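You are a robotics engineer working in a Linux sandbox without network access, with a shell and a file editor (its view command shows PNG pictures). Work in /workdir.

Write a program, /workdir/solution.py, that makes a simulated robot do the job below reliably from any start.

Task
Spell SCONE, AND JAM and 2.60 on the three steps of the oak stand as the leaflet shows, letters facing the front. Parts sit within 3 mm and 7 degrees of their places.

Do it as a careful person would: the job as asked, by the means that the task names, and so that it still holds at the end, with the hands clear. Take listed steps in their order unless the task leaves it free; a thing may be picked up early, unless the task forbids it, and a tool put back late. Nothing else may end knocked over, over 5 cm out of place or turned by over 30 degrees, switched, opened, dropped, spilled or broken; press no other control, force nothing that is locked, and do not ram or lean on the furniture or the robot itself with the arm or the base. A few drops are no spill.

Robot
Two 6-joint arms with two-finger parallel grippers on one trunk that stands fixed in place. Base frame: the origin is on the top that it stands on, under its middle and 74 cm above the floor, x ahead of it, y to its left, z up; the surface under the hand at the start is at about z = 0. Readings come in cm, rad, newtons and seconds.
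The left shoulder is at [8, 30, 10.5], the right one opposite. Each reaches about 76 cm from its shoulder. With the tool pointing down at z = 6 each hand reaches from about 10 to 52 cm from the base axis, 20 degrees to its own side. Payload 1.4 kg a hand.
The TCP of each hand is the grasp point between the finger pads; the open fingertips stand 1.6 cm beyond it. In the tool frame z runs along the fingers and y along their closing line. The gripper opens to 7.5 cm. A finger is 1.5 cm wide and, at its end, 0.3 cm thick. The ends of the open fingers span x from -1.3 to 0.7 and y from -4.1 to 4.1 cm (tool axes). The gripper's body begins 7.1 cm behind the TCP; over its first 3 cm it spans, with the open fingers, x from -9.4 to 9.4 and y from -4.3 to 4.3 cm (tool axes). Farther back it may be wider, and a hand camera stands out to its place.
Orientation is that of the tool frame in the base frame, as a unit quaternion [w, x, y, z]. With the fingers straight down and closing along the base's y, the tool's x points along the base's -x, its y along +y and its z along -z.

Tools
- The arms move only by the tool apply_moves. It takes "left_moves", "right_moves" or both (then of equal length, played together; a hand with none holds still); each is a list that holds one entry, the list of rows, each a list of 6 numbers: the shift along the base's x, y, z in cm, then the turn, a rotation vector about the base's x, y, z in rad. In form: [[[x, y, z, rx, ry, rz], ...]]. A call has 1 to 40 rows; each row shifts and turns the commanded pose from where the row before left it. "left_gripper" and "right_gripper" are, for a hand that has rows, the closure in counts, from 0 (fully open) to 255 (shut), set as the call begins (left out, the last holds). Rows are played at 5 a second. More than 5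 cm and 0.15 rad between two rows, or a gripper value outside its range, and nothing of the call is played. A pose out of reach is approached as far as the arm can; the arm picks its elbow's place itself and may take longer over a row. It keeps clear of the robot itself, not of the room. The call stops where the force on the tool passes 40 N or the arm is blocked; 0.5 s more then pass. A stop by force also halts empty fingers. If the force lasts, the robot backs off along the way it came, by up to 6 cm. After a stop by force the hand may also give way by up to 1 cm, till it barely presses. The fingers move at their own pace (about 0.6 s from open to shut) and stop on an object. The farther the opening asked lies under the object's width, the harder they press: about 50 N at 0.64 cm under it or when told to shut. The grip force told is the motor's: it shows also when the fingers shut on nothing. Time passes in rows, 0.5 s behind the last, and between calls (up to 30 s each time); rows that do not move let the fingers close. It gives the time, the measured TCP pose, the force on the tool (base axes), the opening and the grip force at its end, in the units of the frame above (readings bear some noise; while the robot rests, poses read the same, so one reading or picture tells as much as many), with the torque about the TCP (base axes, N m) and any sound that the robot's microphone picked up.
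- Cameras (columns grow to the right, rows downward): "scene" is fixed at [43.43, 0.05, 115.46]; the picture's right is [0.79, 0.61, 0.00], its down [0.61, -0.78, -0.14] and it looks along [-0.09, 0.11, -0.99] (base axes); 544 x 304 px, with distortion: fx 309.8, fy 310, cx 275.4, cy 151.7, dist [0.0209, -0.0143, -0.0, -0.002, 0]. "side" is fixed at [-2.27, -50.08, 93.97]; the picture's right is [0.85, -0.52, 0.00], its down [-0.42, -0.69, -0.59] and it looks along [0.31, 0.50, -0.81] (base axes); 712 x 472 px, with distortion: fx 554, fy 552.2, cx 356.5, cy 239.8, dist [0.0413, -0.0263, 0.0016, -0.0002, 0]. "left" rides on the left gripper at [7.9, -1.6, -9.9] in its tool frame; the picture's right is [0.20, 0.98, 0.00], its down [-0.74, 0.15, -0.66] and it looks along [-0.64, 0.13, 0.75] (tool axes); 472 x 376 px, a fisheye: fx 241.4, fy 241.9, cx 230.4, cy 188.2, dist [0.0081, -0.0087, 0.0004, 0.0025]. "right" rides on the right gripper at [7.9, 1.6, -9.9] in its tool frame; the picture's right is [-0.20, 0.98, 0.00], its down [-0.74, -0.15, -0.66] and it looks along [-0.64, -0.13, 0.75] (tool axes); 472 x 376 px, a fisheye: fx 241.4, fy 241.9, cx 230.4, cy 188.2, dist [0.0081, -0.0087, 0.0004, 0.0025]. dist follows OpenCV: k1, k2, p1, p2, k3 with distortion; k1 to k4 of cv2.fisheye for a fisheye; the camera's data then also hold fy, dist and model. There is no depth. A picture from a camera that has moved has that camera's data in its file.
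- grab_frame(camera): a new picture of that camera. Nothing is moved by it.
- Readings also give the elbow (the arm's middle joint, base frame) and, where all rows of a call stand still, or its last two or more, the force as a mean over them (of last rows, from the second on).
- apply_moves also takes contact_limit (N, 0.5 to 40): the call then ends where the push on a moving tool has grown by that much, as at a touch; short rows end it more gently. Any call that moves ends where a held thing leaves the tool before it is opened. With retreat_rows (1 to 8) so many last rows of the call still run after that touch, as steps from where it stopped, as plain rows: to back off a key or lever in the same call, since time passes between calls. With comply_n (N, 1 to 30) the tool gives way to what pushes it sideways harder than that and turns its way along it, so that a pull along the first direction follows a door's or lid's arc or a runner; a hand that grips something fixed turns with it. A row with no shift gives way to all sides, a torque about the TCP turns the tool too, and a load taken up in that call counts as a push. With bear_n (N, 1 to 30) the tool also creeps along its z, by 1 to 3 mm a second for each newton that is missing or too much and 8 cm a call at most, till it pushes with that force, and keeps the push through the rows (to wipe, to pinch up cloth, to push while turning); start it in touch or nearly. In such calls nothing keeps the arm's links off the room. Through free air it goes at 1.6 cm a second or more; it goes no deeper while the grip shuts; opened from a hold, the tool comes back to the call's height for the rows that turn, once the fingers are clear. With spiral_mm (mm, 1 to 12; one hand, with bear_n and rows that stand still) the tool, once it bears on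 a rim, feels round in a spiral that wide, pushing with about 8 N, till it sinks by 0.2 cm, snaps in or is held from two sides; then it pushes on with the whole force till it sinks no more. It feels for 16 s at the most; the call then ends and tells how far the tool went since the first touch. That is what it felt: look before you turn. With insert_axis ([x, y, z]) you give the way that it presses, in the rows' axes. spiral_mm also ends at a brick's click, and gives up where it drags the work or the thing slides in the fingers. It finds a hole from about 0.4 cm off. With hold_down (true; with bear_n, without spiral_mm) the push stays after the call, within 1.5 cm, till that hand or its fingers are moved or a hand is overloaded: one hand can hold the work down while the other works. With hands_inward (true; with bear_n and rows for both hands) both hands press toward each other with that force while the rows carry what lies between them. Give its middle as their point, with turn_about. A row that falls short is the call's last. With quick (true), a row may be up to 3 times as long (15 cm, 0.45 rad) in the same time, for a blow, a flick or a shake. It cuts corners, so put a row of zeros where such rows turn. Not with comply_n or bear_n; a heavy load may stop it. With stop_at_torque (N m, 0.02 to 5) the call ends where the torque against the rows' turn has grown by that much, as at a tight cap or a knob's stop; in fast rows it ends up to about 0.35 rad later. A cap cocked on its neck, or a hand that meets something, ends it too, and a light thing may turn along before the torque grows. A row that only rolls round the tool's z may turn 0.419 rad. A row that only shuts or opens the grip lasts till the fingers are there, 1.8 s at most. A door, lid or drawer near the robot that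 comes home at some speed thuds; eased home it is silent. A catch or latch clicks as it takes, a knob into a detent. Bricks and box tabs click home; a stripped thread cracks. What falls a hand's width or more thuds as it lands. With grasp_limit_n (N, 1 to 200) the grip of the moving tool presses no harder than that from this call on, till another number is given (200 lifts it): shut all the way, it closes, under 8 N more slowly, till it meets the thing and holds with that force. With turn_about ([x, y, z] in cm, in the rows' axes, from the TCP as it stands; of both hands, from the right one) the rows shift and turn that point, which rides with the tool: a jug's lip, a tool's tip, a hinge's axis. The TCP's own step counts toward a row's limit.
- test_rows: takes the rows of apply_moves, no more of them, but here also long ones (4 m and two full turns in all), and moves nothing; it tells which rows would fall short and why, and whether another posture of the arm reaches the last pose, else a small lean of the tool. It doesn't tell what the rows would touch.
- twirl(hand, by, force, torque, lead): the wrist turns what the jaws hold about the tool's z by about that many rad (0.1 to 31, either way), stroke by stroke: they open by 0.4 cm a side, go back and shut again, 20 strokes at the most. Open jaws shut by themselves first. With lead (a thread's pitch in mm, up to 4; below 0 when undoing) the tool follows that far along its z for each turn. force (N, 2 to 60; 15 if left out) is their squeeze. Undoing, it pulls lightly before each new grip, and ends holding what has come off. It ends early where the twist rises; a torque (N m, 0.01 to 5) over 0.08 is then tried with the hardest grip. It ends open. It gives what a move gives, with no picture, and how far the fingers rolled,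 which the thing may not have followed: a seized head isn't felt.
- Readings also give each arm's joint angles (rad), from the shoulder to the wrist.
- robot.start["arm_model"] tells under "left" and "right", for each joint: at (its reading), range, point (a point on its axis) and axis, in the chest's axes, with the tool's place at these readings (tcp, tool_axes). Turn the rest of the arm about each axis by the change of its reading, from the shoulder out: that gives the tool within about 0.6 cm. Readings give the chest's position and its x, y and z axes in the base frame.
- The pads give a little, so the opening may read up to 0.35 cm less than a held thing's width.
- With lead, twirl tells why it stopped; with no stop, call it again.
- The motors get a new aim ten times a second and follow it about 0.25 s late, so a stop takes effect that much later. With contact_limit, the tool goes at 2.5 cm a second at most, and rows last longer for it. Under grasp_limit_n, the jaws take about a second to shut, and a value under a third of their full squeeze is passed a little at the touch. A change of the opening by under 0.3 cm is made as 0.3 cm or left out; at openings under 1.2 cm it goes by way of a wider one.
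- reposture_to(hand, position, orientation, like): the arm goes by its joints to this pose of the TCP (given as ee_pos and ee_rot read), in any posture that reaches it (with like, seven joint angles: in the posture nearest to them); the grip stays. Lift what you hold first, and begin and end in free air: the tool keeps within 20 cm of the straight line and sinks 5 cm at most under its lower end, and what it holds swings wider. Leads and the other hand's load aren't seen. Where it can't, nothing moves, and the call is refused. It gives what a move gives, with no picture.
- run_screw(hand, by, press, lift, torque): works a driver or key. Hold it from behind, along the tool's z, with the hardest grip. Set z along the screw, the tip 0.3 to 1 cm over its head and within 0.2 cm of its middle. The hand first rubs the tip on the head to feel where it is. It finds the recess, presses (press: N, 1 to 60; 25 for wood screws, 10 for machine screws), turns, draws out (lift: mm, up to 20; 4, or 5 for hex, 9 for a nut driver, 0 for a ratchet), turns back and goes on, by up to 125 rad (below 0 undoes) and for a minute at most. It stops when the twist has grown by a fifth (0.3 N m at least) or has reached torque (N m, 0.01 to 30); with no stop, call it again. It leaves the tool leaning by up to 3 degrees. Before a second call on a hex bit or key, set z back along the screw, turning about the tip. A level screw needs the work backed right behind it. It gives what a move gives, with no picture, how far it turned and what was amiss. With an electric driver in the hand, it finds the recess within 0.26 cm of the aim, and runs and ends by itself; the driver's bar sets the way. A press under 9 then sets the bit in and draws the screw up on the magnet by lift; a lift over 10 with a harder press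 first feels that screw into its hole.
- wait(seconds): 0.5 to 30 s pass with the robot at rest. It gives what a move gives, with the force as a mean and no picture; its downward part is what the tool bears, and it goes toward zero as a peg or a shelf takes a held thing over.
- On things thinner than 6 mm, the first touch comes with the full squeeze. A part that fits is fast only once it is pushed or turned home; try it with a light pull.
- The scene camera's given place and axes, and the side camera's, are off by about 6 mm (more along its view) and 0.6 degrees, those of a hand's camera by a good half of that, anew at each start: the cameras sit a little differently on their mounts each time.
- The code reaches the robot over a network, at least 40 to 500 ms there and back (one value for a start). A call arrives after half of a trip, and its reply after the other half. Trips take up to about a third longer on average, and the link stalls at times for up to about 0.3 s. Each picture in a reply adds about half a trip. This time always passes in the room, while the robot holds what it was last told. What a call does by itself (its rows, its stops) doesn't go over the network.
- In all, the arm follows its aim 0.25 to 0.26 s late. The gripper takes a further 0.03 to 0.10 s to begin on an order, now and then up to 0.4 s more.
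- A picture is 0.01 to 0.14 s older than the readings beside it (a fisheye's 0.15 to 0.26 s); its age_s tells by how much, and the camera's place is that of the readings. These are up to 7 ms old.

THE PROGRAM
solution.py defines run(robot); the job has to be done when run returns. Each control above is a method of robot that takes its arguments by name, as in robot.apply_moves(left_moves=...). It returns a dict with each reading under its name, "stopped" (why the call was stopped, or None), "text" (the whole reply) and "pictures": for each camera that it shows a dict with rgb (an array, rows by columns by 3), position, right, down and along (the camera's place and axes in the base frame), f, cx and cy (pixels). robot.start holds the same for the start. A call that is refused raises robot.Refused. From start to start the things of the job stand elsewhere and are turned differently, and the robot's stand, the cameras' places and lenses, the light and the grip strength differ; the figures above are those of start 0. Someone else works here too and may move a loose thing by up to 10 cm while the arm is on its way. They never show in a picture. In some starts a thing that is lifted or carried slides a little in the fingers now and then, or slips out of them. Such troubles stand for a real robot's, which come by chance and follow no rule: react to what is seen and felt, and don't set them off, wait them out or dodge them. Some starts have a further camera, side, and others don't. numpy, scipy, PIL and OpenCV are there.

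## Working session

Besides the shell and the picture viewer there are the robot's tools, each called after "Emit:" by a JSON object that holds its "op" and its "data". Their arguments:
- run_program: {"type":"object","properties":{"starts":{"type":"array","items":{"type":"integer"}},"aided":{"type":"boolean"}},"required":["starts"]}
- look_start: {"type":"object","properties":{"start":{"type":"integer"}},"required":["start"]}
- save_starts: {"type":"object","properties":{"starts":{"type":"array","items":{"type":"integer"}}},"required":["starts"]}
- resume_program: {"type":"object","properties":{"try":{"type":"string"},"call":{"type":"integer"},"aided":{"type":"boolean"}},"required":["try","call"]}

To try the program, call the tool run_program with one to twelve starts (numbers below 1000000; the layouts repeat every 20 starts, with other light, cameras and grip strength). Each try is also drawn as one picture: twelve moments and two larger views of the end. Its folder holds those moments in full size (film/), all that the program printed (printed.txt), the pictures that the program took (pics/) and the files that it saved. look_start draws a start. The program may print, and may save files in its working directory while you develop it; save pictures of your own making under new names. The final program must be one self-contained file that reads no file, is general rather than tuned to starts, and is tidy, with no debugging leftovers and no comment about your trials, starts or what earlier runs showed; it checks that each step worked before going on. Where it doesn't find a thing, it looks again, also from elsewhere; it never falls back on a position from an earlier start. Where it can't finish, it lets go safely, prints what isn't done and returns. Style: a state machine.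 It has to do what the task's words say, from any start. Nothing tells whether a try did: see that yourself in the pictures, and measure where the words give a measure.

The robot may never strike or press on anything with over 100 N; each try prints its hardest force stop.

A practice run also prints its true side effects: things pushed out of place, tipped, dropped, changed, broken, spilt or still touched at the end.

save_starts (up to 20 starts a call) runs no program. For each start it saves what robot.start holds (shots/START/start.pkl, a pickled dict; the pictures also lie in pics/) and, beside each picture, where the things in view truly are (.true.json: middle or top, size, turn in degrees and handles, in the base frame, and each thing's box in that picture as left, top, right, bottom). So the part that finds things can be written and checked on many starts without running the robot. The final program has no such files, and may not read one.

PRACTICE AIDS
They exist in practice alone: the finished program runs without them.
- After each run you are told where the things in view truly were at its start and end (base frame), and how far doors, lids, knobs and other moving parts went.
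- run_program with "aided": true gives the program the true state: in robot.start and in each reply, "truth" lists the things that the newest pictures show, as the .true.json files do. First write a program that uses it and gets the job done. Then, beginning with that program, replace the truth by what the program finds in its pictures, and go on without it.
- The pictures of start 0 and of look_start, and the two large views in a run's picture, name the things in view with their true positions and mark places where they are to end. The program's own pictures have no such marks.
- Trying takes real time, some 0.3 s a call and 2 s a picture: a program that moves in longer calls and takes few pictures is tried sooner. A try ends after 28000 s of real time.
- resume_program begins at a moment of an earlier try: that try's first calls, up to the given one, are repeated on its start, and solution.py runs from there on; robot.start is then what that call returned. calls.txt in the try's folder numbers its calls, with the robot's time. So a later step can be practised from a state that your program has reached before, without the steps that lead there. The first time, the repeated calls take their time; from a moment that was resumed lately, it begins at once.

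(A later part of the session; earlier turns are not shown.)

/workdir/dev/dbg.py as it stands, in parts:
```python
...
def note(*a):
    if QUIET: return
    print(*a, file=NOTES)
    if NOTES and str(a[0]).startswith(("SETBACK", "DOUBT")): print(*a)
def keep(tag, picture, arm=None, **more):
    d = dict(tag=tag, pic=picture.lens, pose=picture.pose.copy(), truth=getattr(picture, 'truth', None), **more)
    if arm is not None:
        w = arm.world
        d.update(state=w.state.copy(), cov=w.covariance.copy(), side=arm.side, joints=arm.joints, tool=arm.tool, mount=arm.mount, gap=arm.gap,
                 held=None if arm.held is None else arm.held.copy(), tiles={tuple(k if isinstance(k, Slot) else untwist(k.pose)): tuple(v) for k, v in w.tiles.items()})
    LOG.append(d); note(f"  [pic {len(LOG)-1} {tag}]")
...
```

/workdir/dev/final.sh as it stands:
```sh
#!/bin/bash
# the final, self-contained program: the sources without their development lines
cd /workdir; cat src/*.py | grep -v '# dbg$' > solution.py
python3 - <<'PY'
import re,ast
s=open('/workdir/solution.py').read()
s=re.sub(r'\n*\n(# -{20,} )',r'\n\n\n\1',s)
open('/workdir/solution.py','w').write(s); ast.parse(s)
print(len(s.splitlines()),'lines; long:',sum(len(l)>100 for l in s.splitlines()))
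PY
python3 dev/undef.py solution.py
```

Emit:
{"op": "run_program", "data": {"starts": [700,703,706,709,712,715], "aided": true}}

```text
start 700: the program ran to its end; ended at 614 s after 212 calls; force stops 0; side effects: none; picture: runs/032_start700/film.png
truly, at the start (base frame, cm): oak letter stand middle [34.6, -4.0, 10.8], turned -171.0 degrees; letter a tile middle [45.2, 36.1, 3.8], turned -90.0 degrees; letter a tile middle [45.2, 29.9, 3.8], turned -90.0 degrees; letter c tile middle [45.2, 23.7, 3.8], turned -90.0 degrees; letter d tile middle [36.7, 36.1, 3.8], turned -90.0 degrees; letter e tile middle [36.7, 29.9, 3.8], turned -90.0 degrees; letter j tile middle [36.7, 23.7, 3.8], turned -90.0 degrees; letter m tile middle [28.2, 36.1, 3.8], turned -90.0 degrees; letter n tile middle [28.2, 29.9, 3.8], turned -90.0 degrees; letter n tile middle [28.2, 23.7, 3.8], turned -90.0 degrees; letter o tile middle [45.1, -21.9, 3.8], turned -90.0 degrees; letter s tile middle [45.1, -34.3, 3.8], turned -90.0 degrees; figure nought tile middle [36.6, -28.1, 3.8], turned -90.0 degrees; figure two tile middle [36.6, -34.3, 3.8], turned -90.0 degrees; figure six tile middle [28.1, -34.3, 3.8], turned -90.0 degrees; letter r tile middle [45.1, -28.1, 3.8], turned -90.0 degrees
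truly, at the end (base frame, cm): oak letter stand middle [34.6, -4.0, 10.8], turned -171.0 degrees; letter a tile middle [45.2, 36.1, 3.8], turned -90.0 degrees; letter a tile middle [45.2, 29.9, 3.8], turned -90.0 degrees; letter c tile middle [45.2, 23.7, 3.8], turned -90.0 degrees; letter d tile middle [38.2, -2.9, 8.8], turned -171.0 degrees; letter e tile middle [36.7, 29.9, 3.8], turned -90.0 degrees; letter j tile middle [30.7, -4.1, 8.8], turned -171.0 degrees; letter m tile middle [23.2, -5.3, 8.8], turned -171.0 degrees; letter n tile middle [28.2, 29.9, 3.8], turned -90.0 degrees; letter n tile middle [28.2, 23.7, 3.8], turned -90.0 degrees; letter o tile middle [45.1, -21.9, 3.8], turned -90.0 degrees; letter s tile middle [45.1, -34.3, 3.8], turned -90.0 degrees; figure nought tile middle [36.6, -28.1, 3.8], turned -90.0 degrees; figure two tile middle [36.6, -34.3, 3.8], turned -90.0 degrees; figure six tile middle [28.1, -34.3, 3.8], turned -90.0 degrees; figure five tile middle [28.1, -28.1, 3.8], turned -90.0 degrees
['J', 'D', 'M']
Setback in carry: dropped on purpose
Setback in carry: dropped on purpose
real 984

start 703: the program ran to its end; ended at 698 s after 212 calls; force stops 0; side effects: none; picture: runs/032_start703/film.png
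truly, at the start (base frame, cm): oak letter stand middle [30.4, -1.6, 10.8], turned -20.0 degrees; letter a tile middle [40.0, 30.2, 3.8], turned -90.0 degrees; letter a tile middle [40.0, 24.0, 3.8], turned -90.0 degrees; letter c tile middle [40.0, 17.8, 3.8], turned -90.0 degrees; letter d tile middle [31.5, 30.2, 3.8], turned -90.0 degrees; letter e tile middle [31.5, 24.0, 3.8], turned -90.0 degrees; letter j tile middle [31.5, 17.8, 3.8], turned -90.0 degrees; letter m tile middle [23.0, 30.2, 3.8], turned -90.0 degrees; letter n tile middle [23.0, 24.0, 3.8], turned -90.0 degrees; letter o tile middle [40.0, -27.8, 3.8], turned -90.0 degrees; letter s tile middle [40.0, -40.2, 3.8], turned -90.0 degrees; figure nought tile middle [31.5, -34.0, 3.8], turned -90.0 degrees; figure two tile middle [31.5, -40.2, 3.8], turned -90.0 degrees; figure six tile middle [23.0, -40.2, 3.8], turned -90.0 degrees; letter r tile middle [40.0, -34.0, 3.8], turned -90.0 degrees; letter t tile middle [31.5, -27.8, 3.8], turned -90.0 degrees
truly, at the end (base frame, cm): oak letter stand middle [30.4, -1.6, 10.8], turned -20.0 degrees; letter a tile middle [11.2, 19.8, 0.4], turned 178.0 degrees; letter a tile middle [40.0, 24.0, 3.8], turned -90.0 degrees; letter c tile middle [40.0, 17.8, 3.8], turned -90.0 degrees; letter d tile middle [31.5, 30.2, 3.8], turned -90.0 degrees; letter e tile middle [31.5, 24.0, 3.8], turned -90.0 degrees; letter j tile middle [31.5, 17.8, 3.8], turned -90.0 degrees; letter m tile middle [23.0, 30.2, 3.8], turned -90.0 degrees; letter n tile middle [23.0, 0.5, 8.8], turned -20.0 degrees; letter n tile middle [35.5, 1.5, 12.6], turned -20.0 degrees; letter o tile middle [40.0, -27.8, 3.8], turned -90.0 degrees; letter s tile middle [40.0, -40.2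, 3.8], turned -90.0 degrees; figure nought tile middle [31.5, -34.0, 3.8], turned -90.0 degrees; figure two tile middle [31.5, -40.2, 3.8], turned -90.0 degrees; figure six tile middle [23.0, -40.2, 3.8], turned -90.0 degrees; figure five tile middle [23.0, -34.0, 3.8], turned -90.0 degrees
['N', 'N', 'A']
Setback in carry: dropped on purpose
Setback in carry: dropped on purpose
Setback in carry: dropped on purpose
Setback in shove: no hand can get at the tile A
Setback in shove: no hand can get at the tile A
Setback in shove: no hand can get at the tile A
Not done: the A of the middle step isn't in its place.
real 1061

start 706: the program ran to its end; ended at 589 s after 203 calls; force stops 0; side effects: none; picture: runs/032_start706/film.png
truly, at the start (base frame, cm): oak letter stand middle [34.0, -2.0, 10.8], turned -54.0 degrees; letter a tile middle [45.0, 35.2, 3.8], turned -90.0 degrees; letter a tile middle [45.0, 29.0, 3.8], turned -90.0 degrees; letter c tile middle [45.0, 22.8, 3.8], turned -90.0 degrees; letter d tile middle [36.5, 35.2, 3.8], turned -90.0 degrees; letter e tile middle [36.5, 29.0, 3.8], turned -90.0 degrees; letter j tile middle [36.5, 22.8, 3.8], turned -90.0 degrees; letter m tile middle [28.0, 35.2, 3.8], turned -90.0 degrees; letter n tile middle [28.0, 29.0, 3.8], turned -90.0 degrees; letter n tile middle [28.0, 22.8, 3.8], turned -90.0 degrees; letter o tile middle [45.0, -22.8, 3.8], turned -90.0 degrees; letter s tile middle [45.0, -35.2, 3.8], turned -90.0 degrees; figure nought tile middle [36.5, -29.0, 3.8], turned -90.0 degrees; figure two tile middle [36.5, -35.2, 3.8], turned -90.0 degrees; figure six tile middle [28.0, -35.2, 3.8], turned -90.0 degrees; letter r tile middle [45.0, -29.0, 3.8], turned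 -90.0 degrees
truly, at the end (base frame, cm): oak letter stand middle [34.0, -2.0, 10.8], turned -54.0 degrees; letter a tile middle [38.0, -8.4, 8.8], turned -54.0 degrees; letter a tile middle [45.0, 29.0, 3.8], turned -90.0 degrees; letter c tile middle [45.0, 22.8, 3.8], turned -90.0 degrees; letter d tile middle [36.5, 35.2, 3.8], turned -90.0 degrees; letter e tile middle [36.5, 29.0, 3.8], turned -90.0 degrees; letter j tile middle [35.8, -5.4, 8.8], turned -54.0 degrees; letter m tile middle [27.9, 35.2, 3.8], turned -89.0 degrees; letter n tile middle [29.2, 3.8, 8.8], turned -54.0 degrees; letter n tile middle [28.0, 22.8, 3.8], turned -90.0 degrees; letter o tile middle [45.0, -22.8, 3.8], turned -90.0 degrees; letter s tile middle [45.0, -35.2, 3.8], turned -90.0 degrees; figure nought tile middle [36.5, -29.0, 3.8], turned -90.0 degrees; figure two tile middle [36.5, -35.2, 3.8], turned -90.0 degrees; figure six tile middle [28.0, -35.2, 3.8], turned -90.0 degrees; figure five tile middle [28.0, -29.0, 3.8], turned -90.0 degrees
['N', 'J', 'A']
Setback in carry: dropped on purpose
Setback in carry: dropped on purpose
Setback in carry: dropped on purpose
real 937

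start 709: the program ran to its end; ended at 835 s after 283 calls; force stops 0; side effects: none; picture: runs/032_start709/film.png
truly, at the start (base frame, cm): oak letter stand middle [29.0, 10.0, 10.8], turned -90.0 degrees; letter a tile middle [40.0, 45.2, 3.8], turned -90.0 degrees; letter a tile middle [40.0, 39.0, 3.8], turned -90.0 degrees; letter c tile middle [40.0, 32.8, 3.8], turned -90.0 degrees; letter d tile middle [31.5, 45.2, 3.8], turned -90.0 degrees; letter e tile middle [31.5, 39.0, 3.8], turned -90.0 degrees; letter j tile middle [31.5, 32.8, 3.8], turned -90.0 degrees; letter m tile middle [23.0, 45.2, 3.8], turned -90.0 degrees; letter n tile middle [23.0, 39.0, 3.8], turned -90.0 degrees; letter n tile middle [23.0, 32.8, 3.8], turned -90.0 degrees; letter o tile middle [40.0, -12.8, 3.8], turned -90.0 degrees; letter s tile middle [40.0, -25.2, 3.8], turned -90.0 degrees; figure nought tile middle [31.5, -19.0, 3.8], turned -90.0 degrees; figure two tile middle [31.5, -25.2, 3.8], turned -90.0 degrees; figure six tile middle [23.0, -25.2, 3.8], turned -90.0 degrees; letter r tile middle [40.0, -19.0, 3.8], turned -90.0 degrees
truly, at the end (base frame, cm): oak letter stand middle [29.0, 10.0, 10.8], turned -90.0 degrees; letter a tile middle [28.5, 21.4, 8.8], turned -89.0 degrees; letter a tile middle [40.0, 39.0, 3.8], turned -90.0 degrees; letter c tile middle [40.0, 32.8, 3.8], turned -90.0 degrees; letter d tile middle [28.5, 13.7, 8.8], turned -90.0 degrees; letter e tile middle [31.5, 39.0, 3.8], turned -90.0 degrees; letter j tile middle [31.5, 32.8, 3.8], turned -90.0 degrees; letter m tile middle [23.0, 45.2, 3.8], turned -90.0 degrees; letter n tile middle [23.0, 39.0, 3.8], turned -90.0 degrees; letter n tile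 middle [23.0, 32.8, 3.8], turned -90.0 degrees; letter o tile middle [40.0, -12.8, 3.8], turned -90.0 degrees; letter s tile middle [40.0, -25.2, 3.8], turned -90.0 degrees; figure nought tile middle [31.5, -19.0, 3.8], turned -90.0 degrees; figure two tile middle [31.5, -25.2, 3.8], turned -90.0 degrees; figure six tile middle [23.2, 10.0, 5.0], turned -90.0 degrees; figure five tile middle [23.0, -19.0, 3.8], turned -90.0 degrees
['D', '6', 'A']
Setback in carry: dropped on purpose
Setback in carry: dropped on purpose
Setback in carry: dropped on purpose
real 1332

start 712: the program ran to its end; ended at 731 s after 260 calls; force stops 0; side effects: none; picture: runs/032_start712/film.png
truly, at the start (base frame, cm): oak letter stand middle [32.9, 1.4, 10.8], turned -81.0 degrees; letter a tile middle [45.0, 36.0, 3.8], turned -90.0 degrees; letter a tile middle [45.0, 29.8, 3.8], turned -90.0 degrees; letter c tile middle [45.0, 23.6, 3.8], turned -90.0 degrees; letter d tile middle [36.5, 36.0, 3.8], turned -90.0 degrees; letter e tile middle [36.5, 29.8, 3.8], turned -90.0 degrees; letter j tile middle [36.5, 23.6, 3.8], turned -90.0 degrees; letter m tile middle [28.0, 36.0, 3.8], turned -90.0 degrees; letter n tile middle [28.0, 29.8, 3.8], turned -90.0 degrees; letter n tile middle [28.0, 23.6, 3.8], turned -90.0 degrees; letter o tile middle [45.0, -22.0, 3.8], turned -90.0 degrees; letter s tile middle [44.9, -34.4, 3.8], turned -90.0 degrees; figure nought tile middle [36.5, -28.2, 3.8], turned -90.0 degrees; figure two tile middle [36.4, -34.4, 3.8], turned -90.0 degrees; figure six tile middle [27.9, -34.4, 3.8], turned -90.0 degrees; letter r tile middle [45.0, -28.2, 3.8], turned -90.0 degrees
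truly, at the end (base frame, cm): oak letter stand middle [32.9, 1.4, 10.8], turned -81.0 degrees; letter a tile middle [45.0, 36.0, 3.8], turned -90.0 degrees; letter a tile middle [45.0, 29.8, 3.8], turned -90.0 degrees; letter c tile middle [45.0, 23.6, 3.8], turned -90.0 degrees; letter d tile middle [36.5, 36.0, 3.8], turned -90.0 degrees; letter e tile middle [36.5, 29.8, 3.8], turned -90.0 degrees; letter j tile middle [33.0, -2.4, 8.8], turned -81.0 degrees; letter m tile middle [28.0, 36.0, 3.8], turned -90.0 degrees; letter n tile middle [31.2, 8.8, 8.8], turned -81.0 degrees; letter n tile middle [28.0, 23.6, 3.8], turned -90.0 degrees; letter o tile middle [45.0, -22.0, 3.8], turned -90.0 degrees; letter s tile middle [44.9, -34.4, 3.8], turned -90.0 degrees; figure nought tile middle [27.9, -3.4, 5.0], turned -81.0 degrees; figure two tile middle [36.4, -34.4, 3.8], turned -90.0 degrees; figure six tile middle [27.9, -34.4, 3.8], turned -90.0 degrees; figure five tile middle [28.0, -28.2, 3.8], turned -90.0 degrees
['0', 'J', 'N']
Setback in carry: dropped on purpose
Setback in carry: dropped on purpose
Setback in carry: dropped on purpose
Setback in set_down: the hand was stopped: stopped in row 35 (left hand): the held thing left the tool; the commanded pose is now the measured one
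real 1150

start 715: the program ran to its end; ended at 548 s after 208 calls; force stops 0; side effects: none; picture: runs/032_start715/film.png
truly, at the start (base frame, cm): oak letter stand middle [34.0, -5.0, 10.8], turned -90.0 degrees; letter a tile middle [45.0, 30.2, 3.8], turned -90.0 degrees; letter a tile middle [45.0, 24.0, 3.8], turned -90.0 degrees; letter c tile middle [45.0, 17.8, 3.8], turned -90.0 degrees; letter d tile middle [36.5, 30.2, 3.8], turned -90.0 degrees; letter e tile middle [36.5, 24.0, 3.8], turned -90.0 degrees; letter j tile middle [36.5, 17.8, 3.8], turned -90.0 degrees; letter m tile middle [28.0, 30.2, 3.8], turned -90.0 degrees; letter n tile middle [28.0, 24.0, 3.8], turned -90.0 degrees; letter n tile middle [28.0, 17.8, 3.8], turned -90.0 degrees; letter o tile middle [45.0, -27.8, 3.8], turned -90.0 degrees; letter s tile middle [45.0, -40.2, 3.8], turned -90.0 degrees; figure nought tile middle [36.5, -34.0, 3.8], turned -90.0 degrees; figure two tile middle [36.5, -40.2, 3.8], turned -90.0 degrees; figure six tile middle [28.0, -40.2, 3.8], turned -90.0 degrees; letter t tile middle [36.5, -27.8, 3.8], turned -90.0 degrees
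truly, at the end (base frame, cm): oak letter stand middle [34.0, -5.0, 10.8], turned -90.0 degrees; letter a tile middle [45.0, 30.2, 3.8], turned -90.0 degrees; letter a tile middle [45.0, 24.0, 3.8], turned -90.0 degrees; letter c tile middle [45.0, 17.8, 3.8], turned -90.0 degrees; letter d tile middle [36.5, 30.2, 3.8], turned -90.0 degrees; letter e tile middle [36.5, 24.0, 3.8], turned -90.0 degrees; letter j tile middle [36.5, 17.8, 3.8], turned -90.0 degrees; letter m tile middle [33.5, -16.4, 8.8], turned -90.0 degrees; letter n tile middle [28.0, 24.0, 3.8], turned -90.0 degrees; letter n tile middle [28.0, 17.8, 3.8], turned -90.0 degrees; letter o tile middle [38.7, -5.0, 12.6], turned -90.0 degrees; letter s tile middle [45.0, -40.2, 3.8], turned -90.0 degrees; figure nought tile middle [36.5, -34.0, 3.8], turned -90.0 degrees; figure two tile middle [28.3, -1.2, 5.0], turned -90.0 degrees; figure six tile middle [28.0, -40.2, 3.8], turned -90.0 degrees; figure five tile middle [28.0, -34.0, 3.8], turned -90.0 degrees
['2', 'O', 'M']
Setback in carry: dropped on purpose
Setback in carry: dropped on purpose
Setback in search: the hand has fallen short
Setback in carry: dropped on purpose
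real 903
```

```bash
cd /workdir; cp /tmp/solution_final1.py solution.py; md5sum solution.py; for s in 700 703 706 709 712 715; do echo "== $s"; grep "LOST\|STATE search\|examine\|FOUND\|setback\|SHOVE" runs/032_start$s/notes.txt | sed 's/  */ /g' | cut -c1-70 | tr '\n' '|' | cut -c1-1500; echo; done; grep -n -B12 -A8 "fallen short" runs/032_start715/notes.txt | cut -c1-170
```

```text
9bf9f71b5008bb676d648db444b87c8a  solution.py
== 700
LOST (test) J [20.808 47.164 4.229]|setback: dropped on purpose|STATE search| examine [16.729 49.062 1.043]|FOUND None None [-48.605 -20.811 0.567] [-0.015 1. 0.006]|FOUND None None [-47.5 -6. 0.4] [0. 1. 0.]|FOUND J None [-47.5 -6. 1.6] [-1. 0. -0.]|LOST (test) M [18.428 43.518 5.987]|setback: dropped on purpose|STATE search| examine [12.244 45.009 0.967]|FOUND M None [-44.974 -25.663 0.4 ] [-0. -1. -0.]|

== 703
LOST (test) N [26.32 41.939 6.755]|setback: dropped on purpose|STATE search| examine [30.709 40.537 1.161]|FOUND None None [-44.484 0.348 0.4 ] [0. 1. 0.]|FOUND None None [-47.5 -6. 0.4] [0. 1. 0.]|FOUND N None [-47.496 -5.658 1.539] [-1. 0.001 0.001]|LOST (test) N [43.045 14.093 7.95 ]|setback: dropped on purpose|STATE search| examine [44.506 17.755 1.872]|FOUND None None [-20.822 12.636 2.6 ] [1. 0. 0.]|FOUND N None [-47.5 -6. 1.6] [-1. -0. 0.]|LOST (test) A [11.787 14.724 6.96 ]|setback: dropped on purpose|STATE search| examine [ 3.463 9.05 12.974]| examine [10.822 18.147 0.921]|FOUND None None [-24.842 -20.333 0.128] [0.085 0.996 0.009]|===== SHOVE inf None|setback: no hand can get at the tile A|STATE search| examine [10.952 19.972 0.128]|FOUND None None [-24.752 -20.3 0.166] [0.115 0.993 0.004]|===== SHOVE inf None|setback: no hand can get at the tile A|STATE search| examine [10.989 19.887 0.166]|FOUND None None [-24.808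 -20.344 0.13 ] [-0.091 0.996 -0.003]|===== SHOVE inf None|setback: no hand can get at the tile A|STATE search| examine [10.948 19.939 0.13 ]|FOUND None None [-24.396 -19.582 2.266] [-0.913 0.332 -0.235]|

== 706
LOST (test) N [20.489 48.95 5.821]|setback: dropped on purpose|STATE search| examine [21.947 44.493 1.156]|FOUND N None [-44.051 -12.185 0.4 ] [ 0. -1. -0.]|LOST (test) J [40.328 17.866 6.111]|setback: dropped on purpose|STATE search| examine [31.246 13.571 12.173]| examine [36.561 18.626 2.292]|FOUND J None [-17.725 1.067 2.6 ] [ 1. 0. -0.]|LOST (test) A [16.008 39.445 4.684]|setback: dropped on purpose|STATE search| examine [17.291 39.913 0.981]|FOUND A None [-39.52 -17.542 1.6 ] [-1. 0. -0.]|

== 709
LOST (test) D [28.39 58.662 4.437]|setback: dropped on purpose|STATE search| examine [26.065 57.836 1.155]|FOUND D None [-48.183 -4.789 0.4 ] [ 0. -1. 0.]|LOST (test) 6 [44.059 -3.885 5.857]|setback: dropped on purpose|STATE search| examine [43.662 -0.952 2.246]|FOUND None None [13.496 11.899 3.8 ] [ 0. 0. -1.]|FOUND 6 None [47.5 -6. 1.6] [-1. 0. -0.]|LOST (test) A [34.28 56.656 4.224]|setback: dropped on purpose|STATE search| examine [31.664 56.722 0.891]|FOUND A None [-46.43 0.582 0.4 ] [ 0. -1. 0.]|

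== 712
LOST (test) 0 [ 19.57 -46.701 6.33 ]|setback: dropped on purpose|STATE search| examine [ 20.369 -49.938 0.935]|FOUND 0 None [ 50.561 -18.419 0.4 ] [ 0. -1. -0.]|LOST (test) J [49.63 11.958 8.702]|setback: dropped on purpose|STATE search| examine [46.368 14.44 1.946]|FOUND None None [-12.105 10.017 1.4 ] [0. 1. 0.]|FOUND None None [-47.5 -6. 0.4] [0. 1. 0.]|FOUND J None [-47.5 -6. 1.6] [-1. 0. -0.]|LOST (test) N [43.224 49.706 6.28 ]|setback: dropped on purpose|STATE search| examine [47.131 52.453 1.001]|FOUND N None [-49.731 14.007 1.221] [ 0.006 -0.952 0.305]|===== SHOVE 8.278242291682695 1|STATE search| examine [31.248 48.855 0.293]|FOUND N None [-46.992 -2.72 0.4 ] [ 0. -1. -0.]|setback: the hand was stopped: stopped in row 35 (left hand): the held|STATE search| examine [28.434 49. 1.155]|FOUND N None [-47.233 -6.581 1.643] [-0.995 0.104 0.002]|

== 715
LOST (test) 2 [ 30.84 -53.683 4.748]|setback: dropped on purpose|STATE search| examine [ 31.569 -53.994 0.808]|FOUND 2 None [48.515 -3.641 2.826] [-0.009 0.018 1. ]|LOST (test) O [ 45.416 -18.357 5.421]|setback: dropped on purpose|STATE search|setback: the hand has fallen short|STATE search| examine [ 47.612 -20.186 1.843]|FOUND O None [14.032 12.715 1.49 ] [-0.02 -1. 0.013]|LOST (test) M [32.181 42.254 4.453]|setback: dropped on purpose|STATE search| examine [34.27 42.984 0.832]|FOUND M None [-48.826 -3.038 0.4 ] [ 0. -1. 0.]|

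176-STATE regroup
177-   eased 0.025
178-  > 8 rows t=133.7 gap=1.98 F=[ 0.2  0.8 -0.4]   [ 49.42  -18.184  10.761]
179-   arrival 3.72
180-   eased 0.01
181-  > 6 rows t=134.7 gap=1.98 F=[ 0.3  0.3 -2.1]   [ 49.092 -18.186  11.086]
182-   arrival 1.85
183-STATE choose
184-STATE search
185-   path 9
186-  > 36 rows t=143.0 gap=2.28 F=[-1.6 -0.4 -0.4] {'right_gripper': 176}  [ 47.544 -22.681  12.272]
187-   arrival 3.53
188:setback: the hand has fallen short
189-STATE regroup
190-  > 8 rows t=145.2 gap=2.28 F=[-0.6  0.5  0.1]   [ 47.101 -22.713  15.856]
191-   arrival 0.12
192-STATE choose
193-STATE search
194-   path 0
195-  > 5 rows t=147.0 gap=2.28 F=[-0.8  0.1  0.5] {'right_gripper': 176}  [ 51.591 -22.68   12.172]
196-   arrival 0.13
```

```bash
cd /workdir; sed -n 1,204p src/e_plan.py
```

```text
# ------------------------------------------------------------------------------------- planning

# A grip is the tool's pose in the frame of the tile that it holds.

def slot_grips():
    """The grips by the faces of a standing tile's head, and what speaks against each."""
    grips, costs = [], []
    for flip, tilt, depth in itertools.product((0, np.pi), range(-20, 46, 5), (1.0, 1.7)):
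        grips.append(shift(z=TILE_HEIGHT - depth) @ turn("z", flip) @ turn("y", -tilt * DEGREE)
                     @ DOWN @ shift(*-PAD))
        costs.append((tilt - 5) ** 2 / 900 + 0.4 * (depth < 1.5))
    return np.array(grips), np.array(costs)


def loose_grips():
    """Grips from all round by a tile's faces, long edges or ends, and what speaks against each."""
    families = [(np.eye(4), itertools.product((-0.6, 0.6), [0], (-1.6, 0, 1.6))),
                (turn("z", np.pi / 2), [(0, 0, z) for z in (-1.8, 0, 1.8)]),
                (turn("x", np.pi / 2), [(x, 0, 0) for x in (-0.9, 0, 0.9)])]
    tips = np.array([(FINGER_FRONT, 0, FINGER[0, 0]), (FINGER[0, 1], 0, FINGER[0, 0])]) - PAD
    grips, costs = [], []
    for closing, anchors in families:
        for anchor, flip, angle in itertools.product(anchors, (0, np.pi), range(0, 360, 10)):
            pads = closing @ turn("y", angle * DEGREE) @ turn("z", flip)
            through = np.copysign(1, pads[1, 2]) * (abs(pads[1, 1]) < 0.5)
            spare = TILE_THICKNESS / 2 - 0.15 - (through * apply(pads, tips)[:, 1]).max()
            place = TILE_MIDDLE @ shift(*anchor) @ shift(y=through * spare)
            grips.append(place @ pads @ shift(*-PAD))
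            costs.append(0.3 * np.linalg.norm(anchor))
    return np.array(grips), np.array(costs)


def upright(pose):
    return pose[2, 2] > 0.9


def width_in(grips):
    return np.abs(grips[..., :3, 1]) @ TILE_SIZE


def by_faces(grips):
    return width_in(grips) < 2 * TILE_THICKNESS


SLOT_GRIPS = slot_grips()
ALL_GRIPS = tuple(map(np.concatenate, zip(SLOT_GRIPS, loose_grips())))
TAKING_GAP, LEAVING_GAP = 2.3, 1.35
LOOSE_PLAY = 1.0                            # how much wider than a loose tile the fingers open
HOVER, FREE = 0.4, 0.8                      # heights of a tile's foot over a slot's mouth
PATH_MARGIN, NARROW = 1.8, 1.1
CLEAR_VIEW = np.array([-0.3, 0.0, 1.0])     # the way a hand's camera looks past the fingertips

# A slot leaves a tile some play, the more the less deep it is in: leaning keeps the fingers off
# the stand's back board.
TAKING_LEANS = np.array([0, 2.5, -2.5]) * DEGREE
LEAVING_LEANS = np.array([0, 2.5, -2.5, 5, -5]) * DEGREE


# Loose tiles are put down at these places on the bare table, in front of the board or beside it.
OPEN_PLACES = [(-47.5, -6), (-15, -20), (15, -20), (47.5, -6)]
WOBBLES = shift(*PAD) @ turn("y", np.radians([-2.5, 2.5])) @ shift(*-PAD)


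def let_go_height(lean):
    return -0.8 if abs(lean) > 3 * DEGREE else -1.05


def lifted(tools, height):
    """The tool (or tools) moved as nearly upward as the plane between its fingers allows."""
    tools = np.array(tools)
    tools[..., :3, 3] += height * unit(UP - tools[..., 2:3, 1] * tools[..., :3, 1])
    return tools


def off_tile(tile, grip):
    """The tool's pose with its open fingers just above the tile that it is to take or has left."""
    tool = tile @ grip
    heights = (apply(tile, TILE_POINTS) - apply(tool, PAD)) @ (lifted(tool, 1) - tool)[:3, 3]
    return lifted(tool, heights.max() + 0.9)


def tipped(side, tool, pivot, angle):
    """The tool tipped about a point, its fingers away from the arm's foot, to spare the wrist."""
    axis = unit(np.cross(apply(tool, -WRIST_TO_TCP) - arm_foot(side), (0, 0, 1)))
    return shift(*pivot) @ twist([*angle * axis, 0, 0, 0]) @ shift(*-pivot) @ tool


def cramp(room):
    """What it costs to work with a joint so near its stop."""
    return np.where(room < 0.04, np.inf, (np.maximum(0.16 - room, 0) / 0.1) ** 2)


class Space:
    """The room that one arm has. Postures are joint angles as its motors read them."""

    def __init__(self, world, side, gap=0.0, held=None, without=None, other_arm=None):
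        self.world, self.side, self.error, self.gap = world, side, world.joint_error(side), gap
        load = np.zeros((0, 3)) if held is None else apply(held, TILE_POINTS)
        self.skin = np.vstack([hand_points(side, 0.0), load])
        self.opening = np.vstack([hand_points(side, 1.0), load]) - self.skin
        self.solids = world.obstacles(without)
        if other_arm is not None:
            self.solids.append(Boxes(arm_boxes(-side, other_arm)))

    def posture(self, tool):
        return backward(self.side, tool) - self.error

    def tool(self, posture):
        return forward(self.side, posture + self.error)[0]

    def clearance(self, postures, gaps=None, horizon=4.0):
        """For each posture, the least distance of arm, hand and load from anything else."""
        tool, chain = forward(self.side, postures + self.error)
        shoulder, elbow, wrist, last, motor = chain
        stretches = [(0.6 * shoulder + 0.4 * elbow, elbow, 6), (elbow, wrist, 8), (wrist, last, 3),
                     (motor, motor, 1), (last, apply(tool, [(-4.4, 0, -12)])[:, 0], 3)]
        links = np.concatenate([np.linspace(*stretch, axis=1) for stretch in stretches], 1)
        radii = np.where(np.arange(links.shape[1]) < 6, 5.0, 3.4)
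        gaps = self.gap if gaps is None else gaps
        skin = apply(tool, self.skin + np.multiply.outer(gaps, self.opening))
        foot = arm_foot(self.side)
        return np.hstack([distance_to(self.solids, np.hstack([skin, motor_rim(chain)]), horizon),
                          distance_to(self.solids, links, horizon + 5.0) - radii,
                          distance_to_rod(skin[:, ::3], foot * (1, 1, 0), foot + 3 * UP) - 7.6,
                          distance_to_rod(skin[:, ::3], shoulder, elbow) - 5.4]).min(1)

    def judge(self, tools, gaps=None, horizon=4.0):
        """Joint room and clearance at a table of tool poses."""
        shape = tools.shape[:-2]
        postures = self.posture(tools.reshape(-1, 4, 4))
        gaps = np.broadcast_to(self.gap if gaps is None else gaps, shape).ravel()
        room, clearance = joint_room(postures), np.full(len(postures), -9.0)
        if (room > 0).any():
            clearance[room > 0] = self.clearance(postures[room > 0], gaps[room > 0], horizon)
        return room.reshape(shape), clearance.reshape(shape)

    def docking(self, stop, grips, taking):
        """What it costs to work at a slot with each grip (inf: can't be done); the best leans."""
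        leans, gap, least = ((TAKING_LEANS, TAKING_GAP, 0.3) if taking
                             else (LEAVING_LEANS, LEAVING_GAP, 0.0))
        tiles = np.array([[self.world.over(stop, height, lean)
                           for height in (let_go_height(lean), FREE)] for lean in leans])
        room, clearance = (v.min(2) for v in self.judge(tiles @ grips[:, None, None], gap, 1.0))
        cost = cramp(room) + 2 * np.abs(leans) + 3 * np.maximum(least + 0.7 - clearance, 0) ** 2
        cost[clearance < least] = np.inf
        return cost.min(1), leans[cost.argmin(1)]

    def costs(self, stop, grips, taking):
        """What it costs to take or leave a tile at a stop with each grip."""
        costs, tools = np.full(len(grips), np.inf), self.world.seat(*stop) @ grips
        fit = tools[:, 2, 2] < -0.55
        if isinstance(stop.place, Slot):
            fit &= by_faces(grips) & (apply(grips, [PAD])[:, 0, 2] > 3.2)
            if fit.any():
                costs[fit] = self.docking(stop, grips[fit], taking)[0]
            return costs
        fit &= by_faces(grips) | taking | (not upright(stop.place.pose))
        fit &= joint_room(self.posture(tools)) > 0.04
        if fit.any():
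            tools = tools[fit, None]
            course = np.hstack([tools @ WOBBLES, lifted(tools, 0.7), lifted(tools, 2.5)])
            room, clearance = self.judge(course, width_in(grips[fit, None]) + LOOSE_PLAY, 1.0)
            slant, tightness = 1 + tools[:, 0, 2, 2], np.mean((0.8 - clearance).clip(0) ** 2, 1)
            cost = cramp(room.min(1)) + slant + 5 * tightness
            costs[fit] = np.where(clearance.min(1) < 0.08, np.inf, cost)
        return costs

    def standoff(self, tool, across):
        """A pose a little above this one with more room; `across` is the slot's frame."""
        options = list(itertools.product((0, -1.5, 1.5), (0, -1.8, 1.8), (2.2, 1.0), (0, 0.1, 0.2)))
        tools = np.array([shift(*across[:3, :3] @ way) @ tipped(self.side, tool, tool[:3, 3], tilt)
                          for *way, tilt in options])
        room, clearance = self.judge(tools)
        effort = np.abs(options) @ (0.1, 0.1, 0, 2)
        merit = np.minimum(clearance, PATH_MARGIN + 0.3) + 25 * np.minimum(room, 0.08) - effort
        return tools[merit.argmax()]

    def attitudes(self, place, count):
        """Random ways in which the hand could point down at a place."""
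        swing = np.arctan2(*(place - arm_foot(self.side))[1::-1])
        return (turn("z", swing) @ turn("y", RANDOM.uniform(-1.1, 0.2, count))
                @ turn("x", RANDOM.uniform(-0.8, 0.8, count))
                @ turn("z", RANDOM.uniform(-1.9, 1.9, count)) @ DOWN)

    def shove(self, tile, way, count=1000):
        """The cost and the course of the shut fingers that push a loose tile a little this way."""
        middle = (tile @ TILE_MIDDLE)[:3, 3]
        starts = (middle + RANDOM.normal(0, (0.9, 0.9, 0.1), (count, 1, 3))
                  - way * RANDOM.uniform(1.2, 4.2, (count, 1, 1)))
        tools = self.attitudes(middle, count)[:, None].repeat(4, 1)
        tips = starts + [2 * UP, (0, 0, 0), 2 * way, 4 * way]
        tools[..., :3, 3] = tips - tools[..., :3, :3] @ FINGERTIP
        room, clearance = self.judge(tools, horizon=1.0)
        above, beside, midway = (
            Boxes(TILE_BOX, tile).distance(apply(tools[:, k], self.skin), 2.0).min(1)
            for k in range(3))
        cost = tools[:, 0, 2, 2] - 2 * clearance.mean(1) + 3 * np.abs(beside - 0.5)
        cost += np.linalg.norm(np.cross(starts[:, 0] - middle, way), axis=1)
        cost[(room.min(1) < 0.06) | (clearance.min(1) < 0.1)] = np.inf
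        cost[(np.minimum(above, beside) < 0.2) | (midway > -0.1)] = np.inf
        return cost.min(), tools[cost.argmin()]
```

```bash
cd /workdir; sed -n 164,176p runs/032_start715/notes.txt | cut -c1-170; sed -n 60,143p src/a_geometry.py; grep -h "arrival" runs/032_start7*/notes.txt runs/030_start1006/notes.txt | awk '{print $2}' | sort -n | tail -12 | tr '\n' ' '
```

```text
   board n=213 share=0.58 doubt=0.3 [ 0.002  0.001  0.005 -0.111  0.098 -0.033]
  [pic 17 glance]
   held [ 0.     0.003  0.    -0.088  0.    -0.022]
  > 10 rows t=125.7 gap=0.79 F=[-0.3  0.3 -0.5]   [ 41.331 -30.616  10.133]
   arrival 0.27
STATE carry
   path 27
  > 14 rows t=130.0 gap=0.79 F=[-0.1 -1.  -0.5]   [ 45.628 -18.59    7.593]
   arrival 0.2
  > 4 rows t=131.5 gap=1.98 F=[ 0.1 -0.2  0.4] {'right_gripper': 186}  [ 45.628 -18.617   7.578]
LOST (test) O [ 45.416 -18.357   5.421]
setback: dropped on purpose
STATE regroup
def inverse(pose):
    return np.linalg.inv(pose)


def apply(pose, points):
    return np.asarray(points, float) @ np.swapaxes(pose[..., :3, :3], -1, -2) + (
        pose[:3, 3] if pose.ndim == 2 else pose[:, None, :3, 3])


def step_between(start, end):
    """The row of apply_moves that leads from one pose to the other."""
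    return np.r_[end[:3, 3] - start[:3, 3], untwist(end @ inverse(start))[:3]]


def row_size(row):
    return max(np.linalg.norm(row[:3]), 28 * np.linalg.norm(row[3:]))


def unit(vectors):
    return vectors / (np.linalg.norm(vectors, axis=-1, keepdims=True) + 1e-12)


def slopes(function, x, step=1e-4):
    """A function's value at x and its Jacobian."""
    value = function(x)
    return value, np.stack([(function(x + step * e) - value) / step for e in np.eye(len(x))], -1)


# ----------------------------------------------------------------------------------- kinematics

SIDES = (1, -1)     # left, right
UPPER_ARM, FOREARM, WRIST, WRIST_MOTOR, FOREARM_BEND = 26.4, 25.23, 7.4, 5.0, 1.8109
WRIST_TO_TCP = np.array([4.4, 0.0, 16.63])
JOINT_MIN = np.array([-2.58, -1.536, 0.4, -1.536, 0.035, -2.059])
JOINT_MAX = np.array([3.02, 2.059, 3.054, 1.536, 3.107, 2.059])
JOINT_LEVER = np.array([50.0, 45.0, 40.0, 28.0, 21.0, 13.0])
DOWN = np.diag([-1.0, 1.0, -1.0, 1.0])


def arm_foot(side):
    return np.array([6.0, 30.0 * side, 10.5])


def forward(side, joints):
    """The tool's pose, and the places of shoulder, elbow, two wrist joints and wrist motor."""
    q = np.moveaxis(np.asarray(joints, float), -1, 0)
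    swing, bend, pitch = -side * q[0], FOREARM_BEND - q[1] - q[2], q[1] + q[2] + q[3] - np.pi
    out = np.cumsum([2.0 + 0 * swing, UPPER_ARM * np.sin(q[1]), FOREARM * np.cos(bend),
                     -WRIST * np.sin(pitch), WRIST_MOTOR * np.cos(pitch)], 0)
    up = np.cumsum([0 * swing, UPPER_ARM * np.cos(q[1]), FOREARM * np.sin(bend),
                    -WRIST * np.cos(pitch), -WRIST_MOTOR * np.sin(pitch)], 0)
    chain = np.stack([out * np.cos(swing), out * np.sin(swing), up], -1) + arm_foot(side)
    tool = (turn("z", swing) @ turn("y", pitch) @ turn("x", side * (q[4] - np.pi / 2))
            @ turn("z", side * q[5]) @ DOWN)
    tool[..., :3, 3] = chain[3] + tool[..., :3, :3] @ WRIST_TO_TCP
    return tool, chain


def backward(side, tool):
    """The joint angles of a tool pose (or poses); the elbow is straight where it is too far."""
    wrist = tool[..., :3, 3] - tool[..., :3, :3] @ WRIST_TO_TCP - arm_foot(side)
    swing = np.arctan2(wrist[..., 1], wrist[..., 0])
    m = turn("z", -swing) @ tool @ DOWN
    pitch = np.arctan2(m[..., 0, 2], m[..., 2, 2])
    out = np.hypot(wrist[..., 0], wrist[..., 1]) - 2.0 + WRIST * np.sin(pitch)
    up = wrist[..., 2] + WRIST * np.cos(pitch)
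    reach, rise = np.hypot(out, up), np.arctan2(up, out)
    upper, lower = (np.arccos(np.clip((a * a + reach * reach - b * b) / (2 * a * reach), -1, 1))
                    for a, b in ((UPPER_ARM, FOREARM), (FOREARM, UPPER_ARM)))
    shoulder = np.pi / 2 - rise - upper
    elbow = FOREARM_BEND - shoulder - rise + lower
    return np.stack([-side * swing, shoulder, elbow, pitch + np.pi - shoulder - elbow,
                     np.pi / 2 - side * np.arcsin(np.clip(m[..., 1, 2], -1, 1)),
                     side * np.arctan2(m[..., 1, 0], m[..., 1, 1])], -1)


def joint_room(joints):
    """How far the nearest joint is from its stop."""
    return np.minimum(joints - JOINT_MIN, JOINT_MAX - joints).min(-1)


def span(joints, others):
    """Roughly how far the hand travels between two postures."""
    return np.linalg.norm((joints - others) * JOINT_LEVER, axis=-1)
0.74 0.74 0.77 0.79 0.81 0.87 0.87 0.88 1.01 1.85 3.53 3.72 
```

View /workdir/runs/032_start703/film.png

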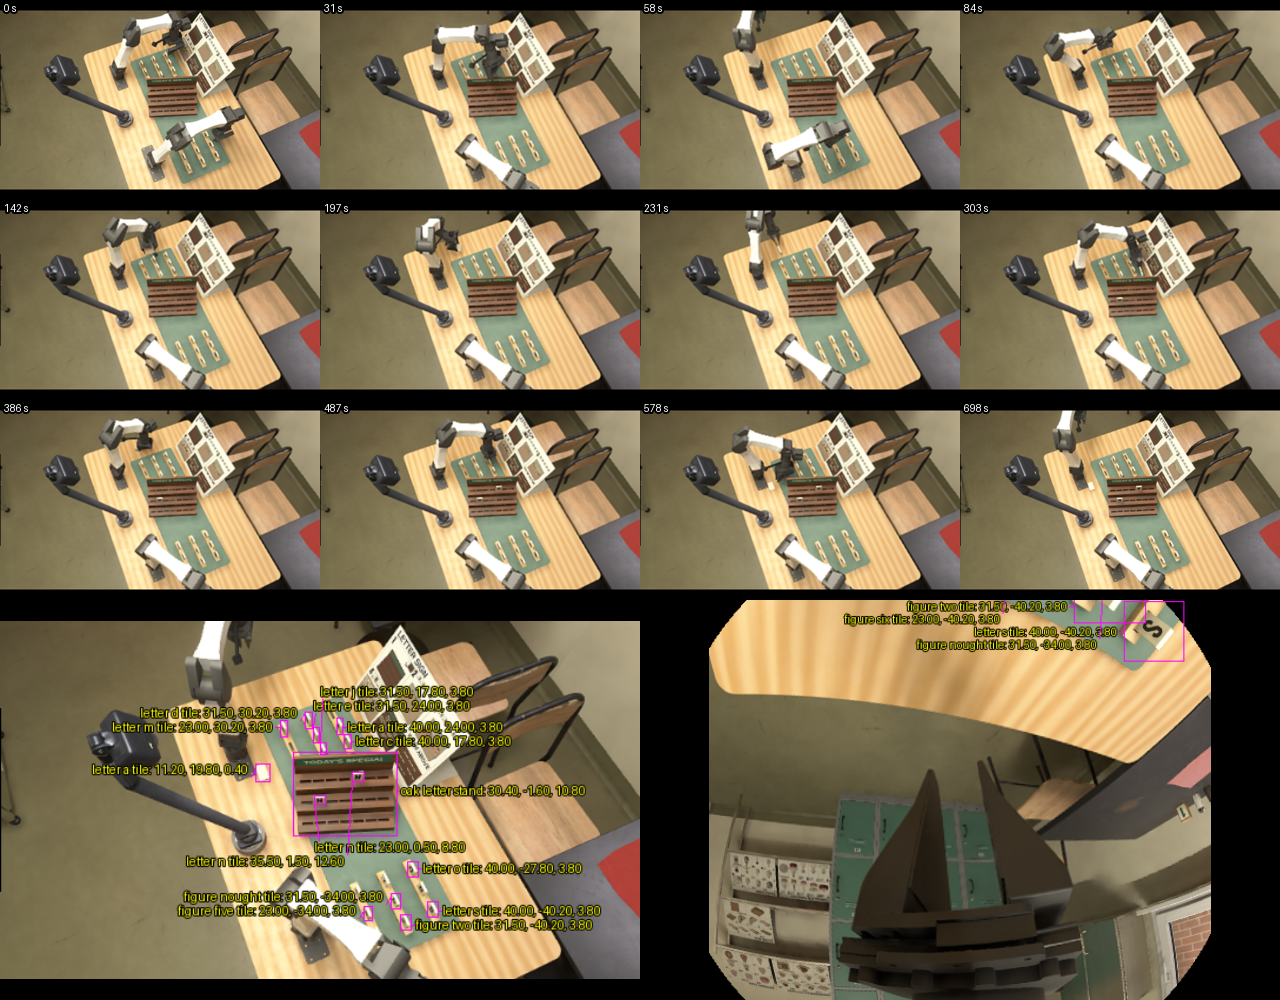

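```bash
cd /workdir; dev/final.sh; md5sum solution.py; cp solution.py /tmp/solution_final2.py; rm -rf /tmp/src_final2; cp -r src /tmp/src_final2; diff /tmp/solution_final1.py solution.py; grep -c "dbg\|note(\|keep(\|open(" solution.py; ls runs | grep -c "start101[0-9]"
```

```text
2277 lines; long: 0
undefined set()
unused []
attrs? {'_replace'}
37921994fd7dec6c7574bd7039dcc15b  solution.py
802c802
<         return points[distance_to(self.clutter(), points[None])[0] > 0.7]
---
>         return points[distance_to(self.clutter(), points[None])[0] > 0.5]
1300,1302c1300,1308
<         tools, rays, solids = tools[free], rays[free], self.world.solids()
<         seen = [(in_sight(targets, eye, solids) & (unit(targets - eye) @ way > 0.8)).mean()
<                 for eye, way in zip(eyes[free], ahead[free])]
---
>         tools, rays, eyes, ahead = tools[free], rays[free], eyes[free], ahead[free]
>         landmarks = np.vstack([self.world.wire(name)[::5, 0] for name in SOLIDS])
>         points, solids = np.vstack([targets, landmarks]), self.world.solids()
>         plain = np.array([in_sight(points, eye, solids) for eye in eyes]).T
>         central = (unit(targets[:, None] - eyes) * ahead).sum(2) > 0.8
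>         seen = (plain[:len(targets)] & central).mean(0)
>         right, down, along = unit(apply(inverse(tools @ arm.mount), landmarks)).T
>         framed = (along > 0.6) & (down > -0.6) & (down < np.abs(right).clip(max=0.6) - 0.1)
>         bearings = (plain[len(targets):] & framed).sum(0).clip(max=24) / 24
1305,1307d1310
<         landmarks = np.vstack([self.world.wire(name)[::10, 0] for name in SOLIDS])
<         _, down, along = unit(apply(inverse(tools @ arm.mount), landmarks)).T
<         bearings = ((along > 0.72) & (np.abs(down) < 0.55)).sum(0).clip(max=20) / 20
1890,1891c1893,1898
<         view = self.aim_at(targets, distance, eyes, facing) and self.arm.view()
<         return [view] if view else []
---
>         for _ in range(2):
>             view = self.aim_at(targets, distance, eyes, facing) and self.arm.view()
>             if view:
>                 return [view]
>             eyes.append((self.arm.tool @ self.arm.mount)[:3, 3])
>         return []
1933c1940
<         for _ in range(5):
---
>         for _ in range(4):
0
0
```

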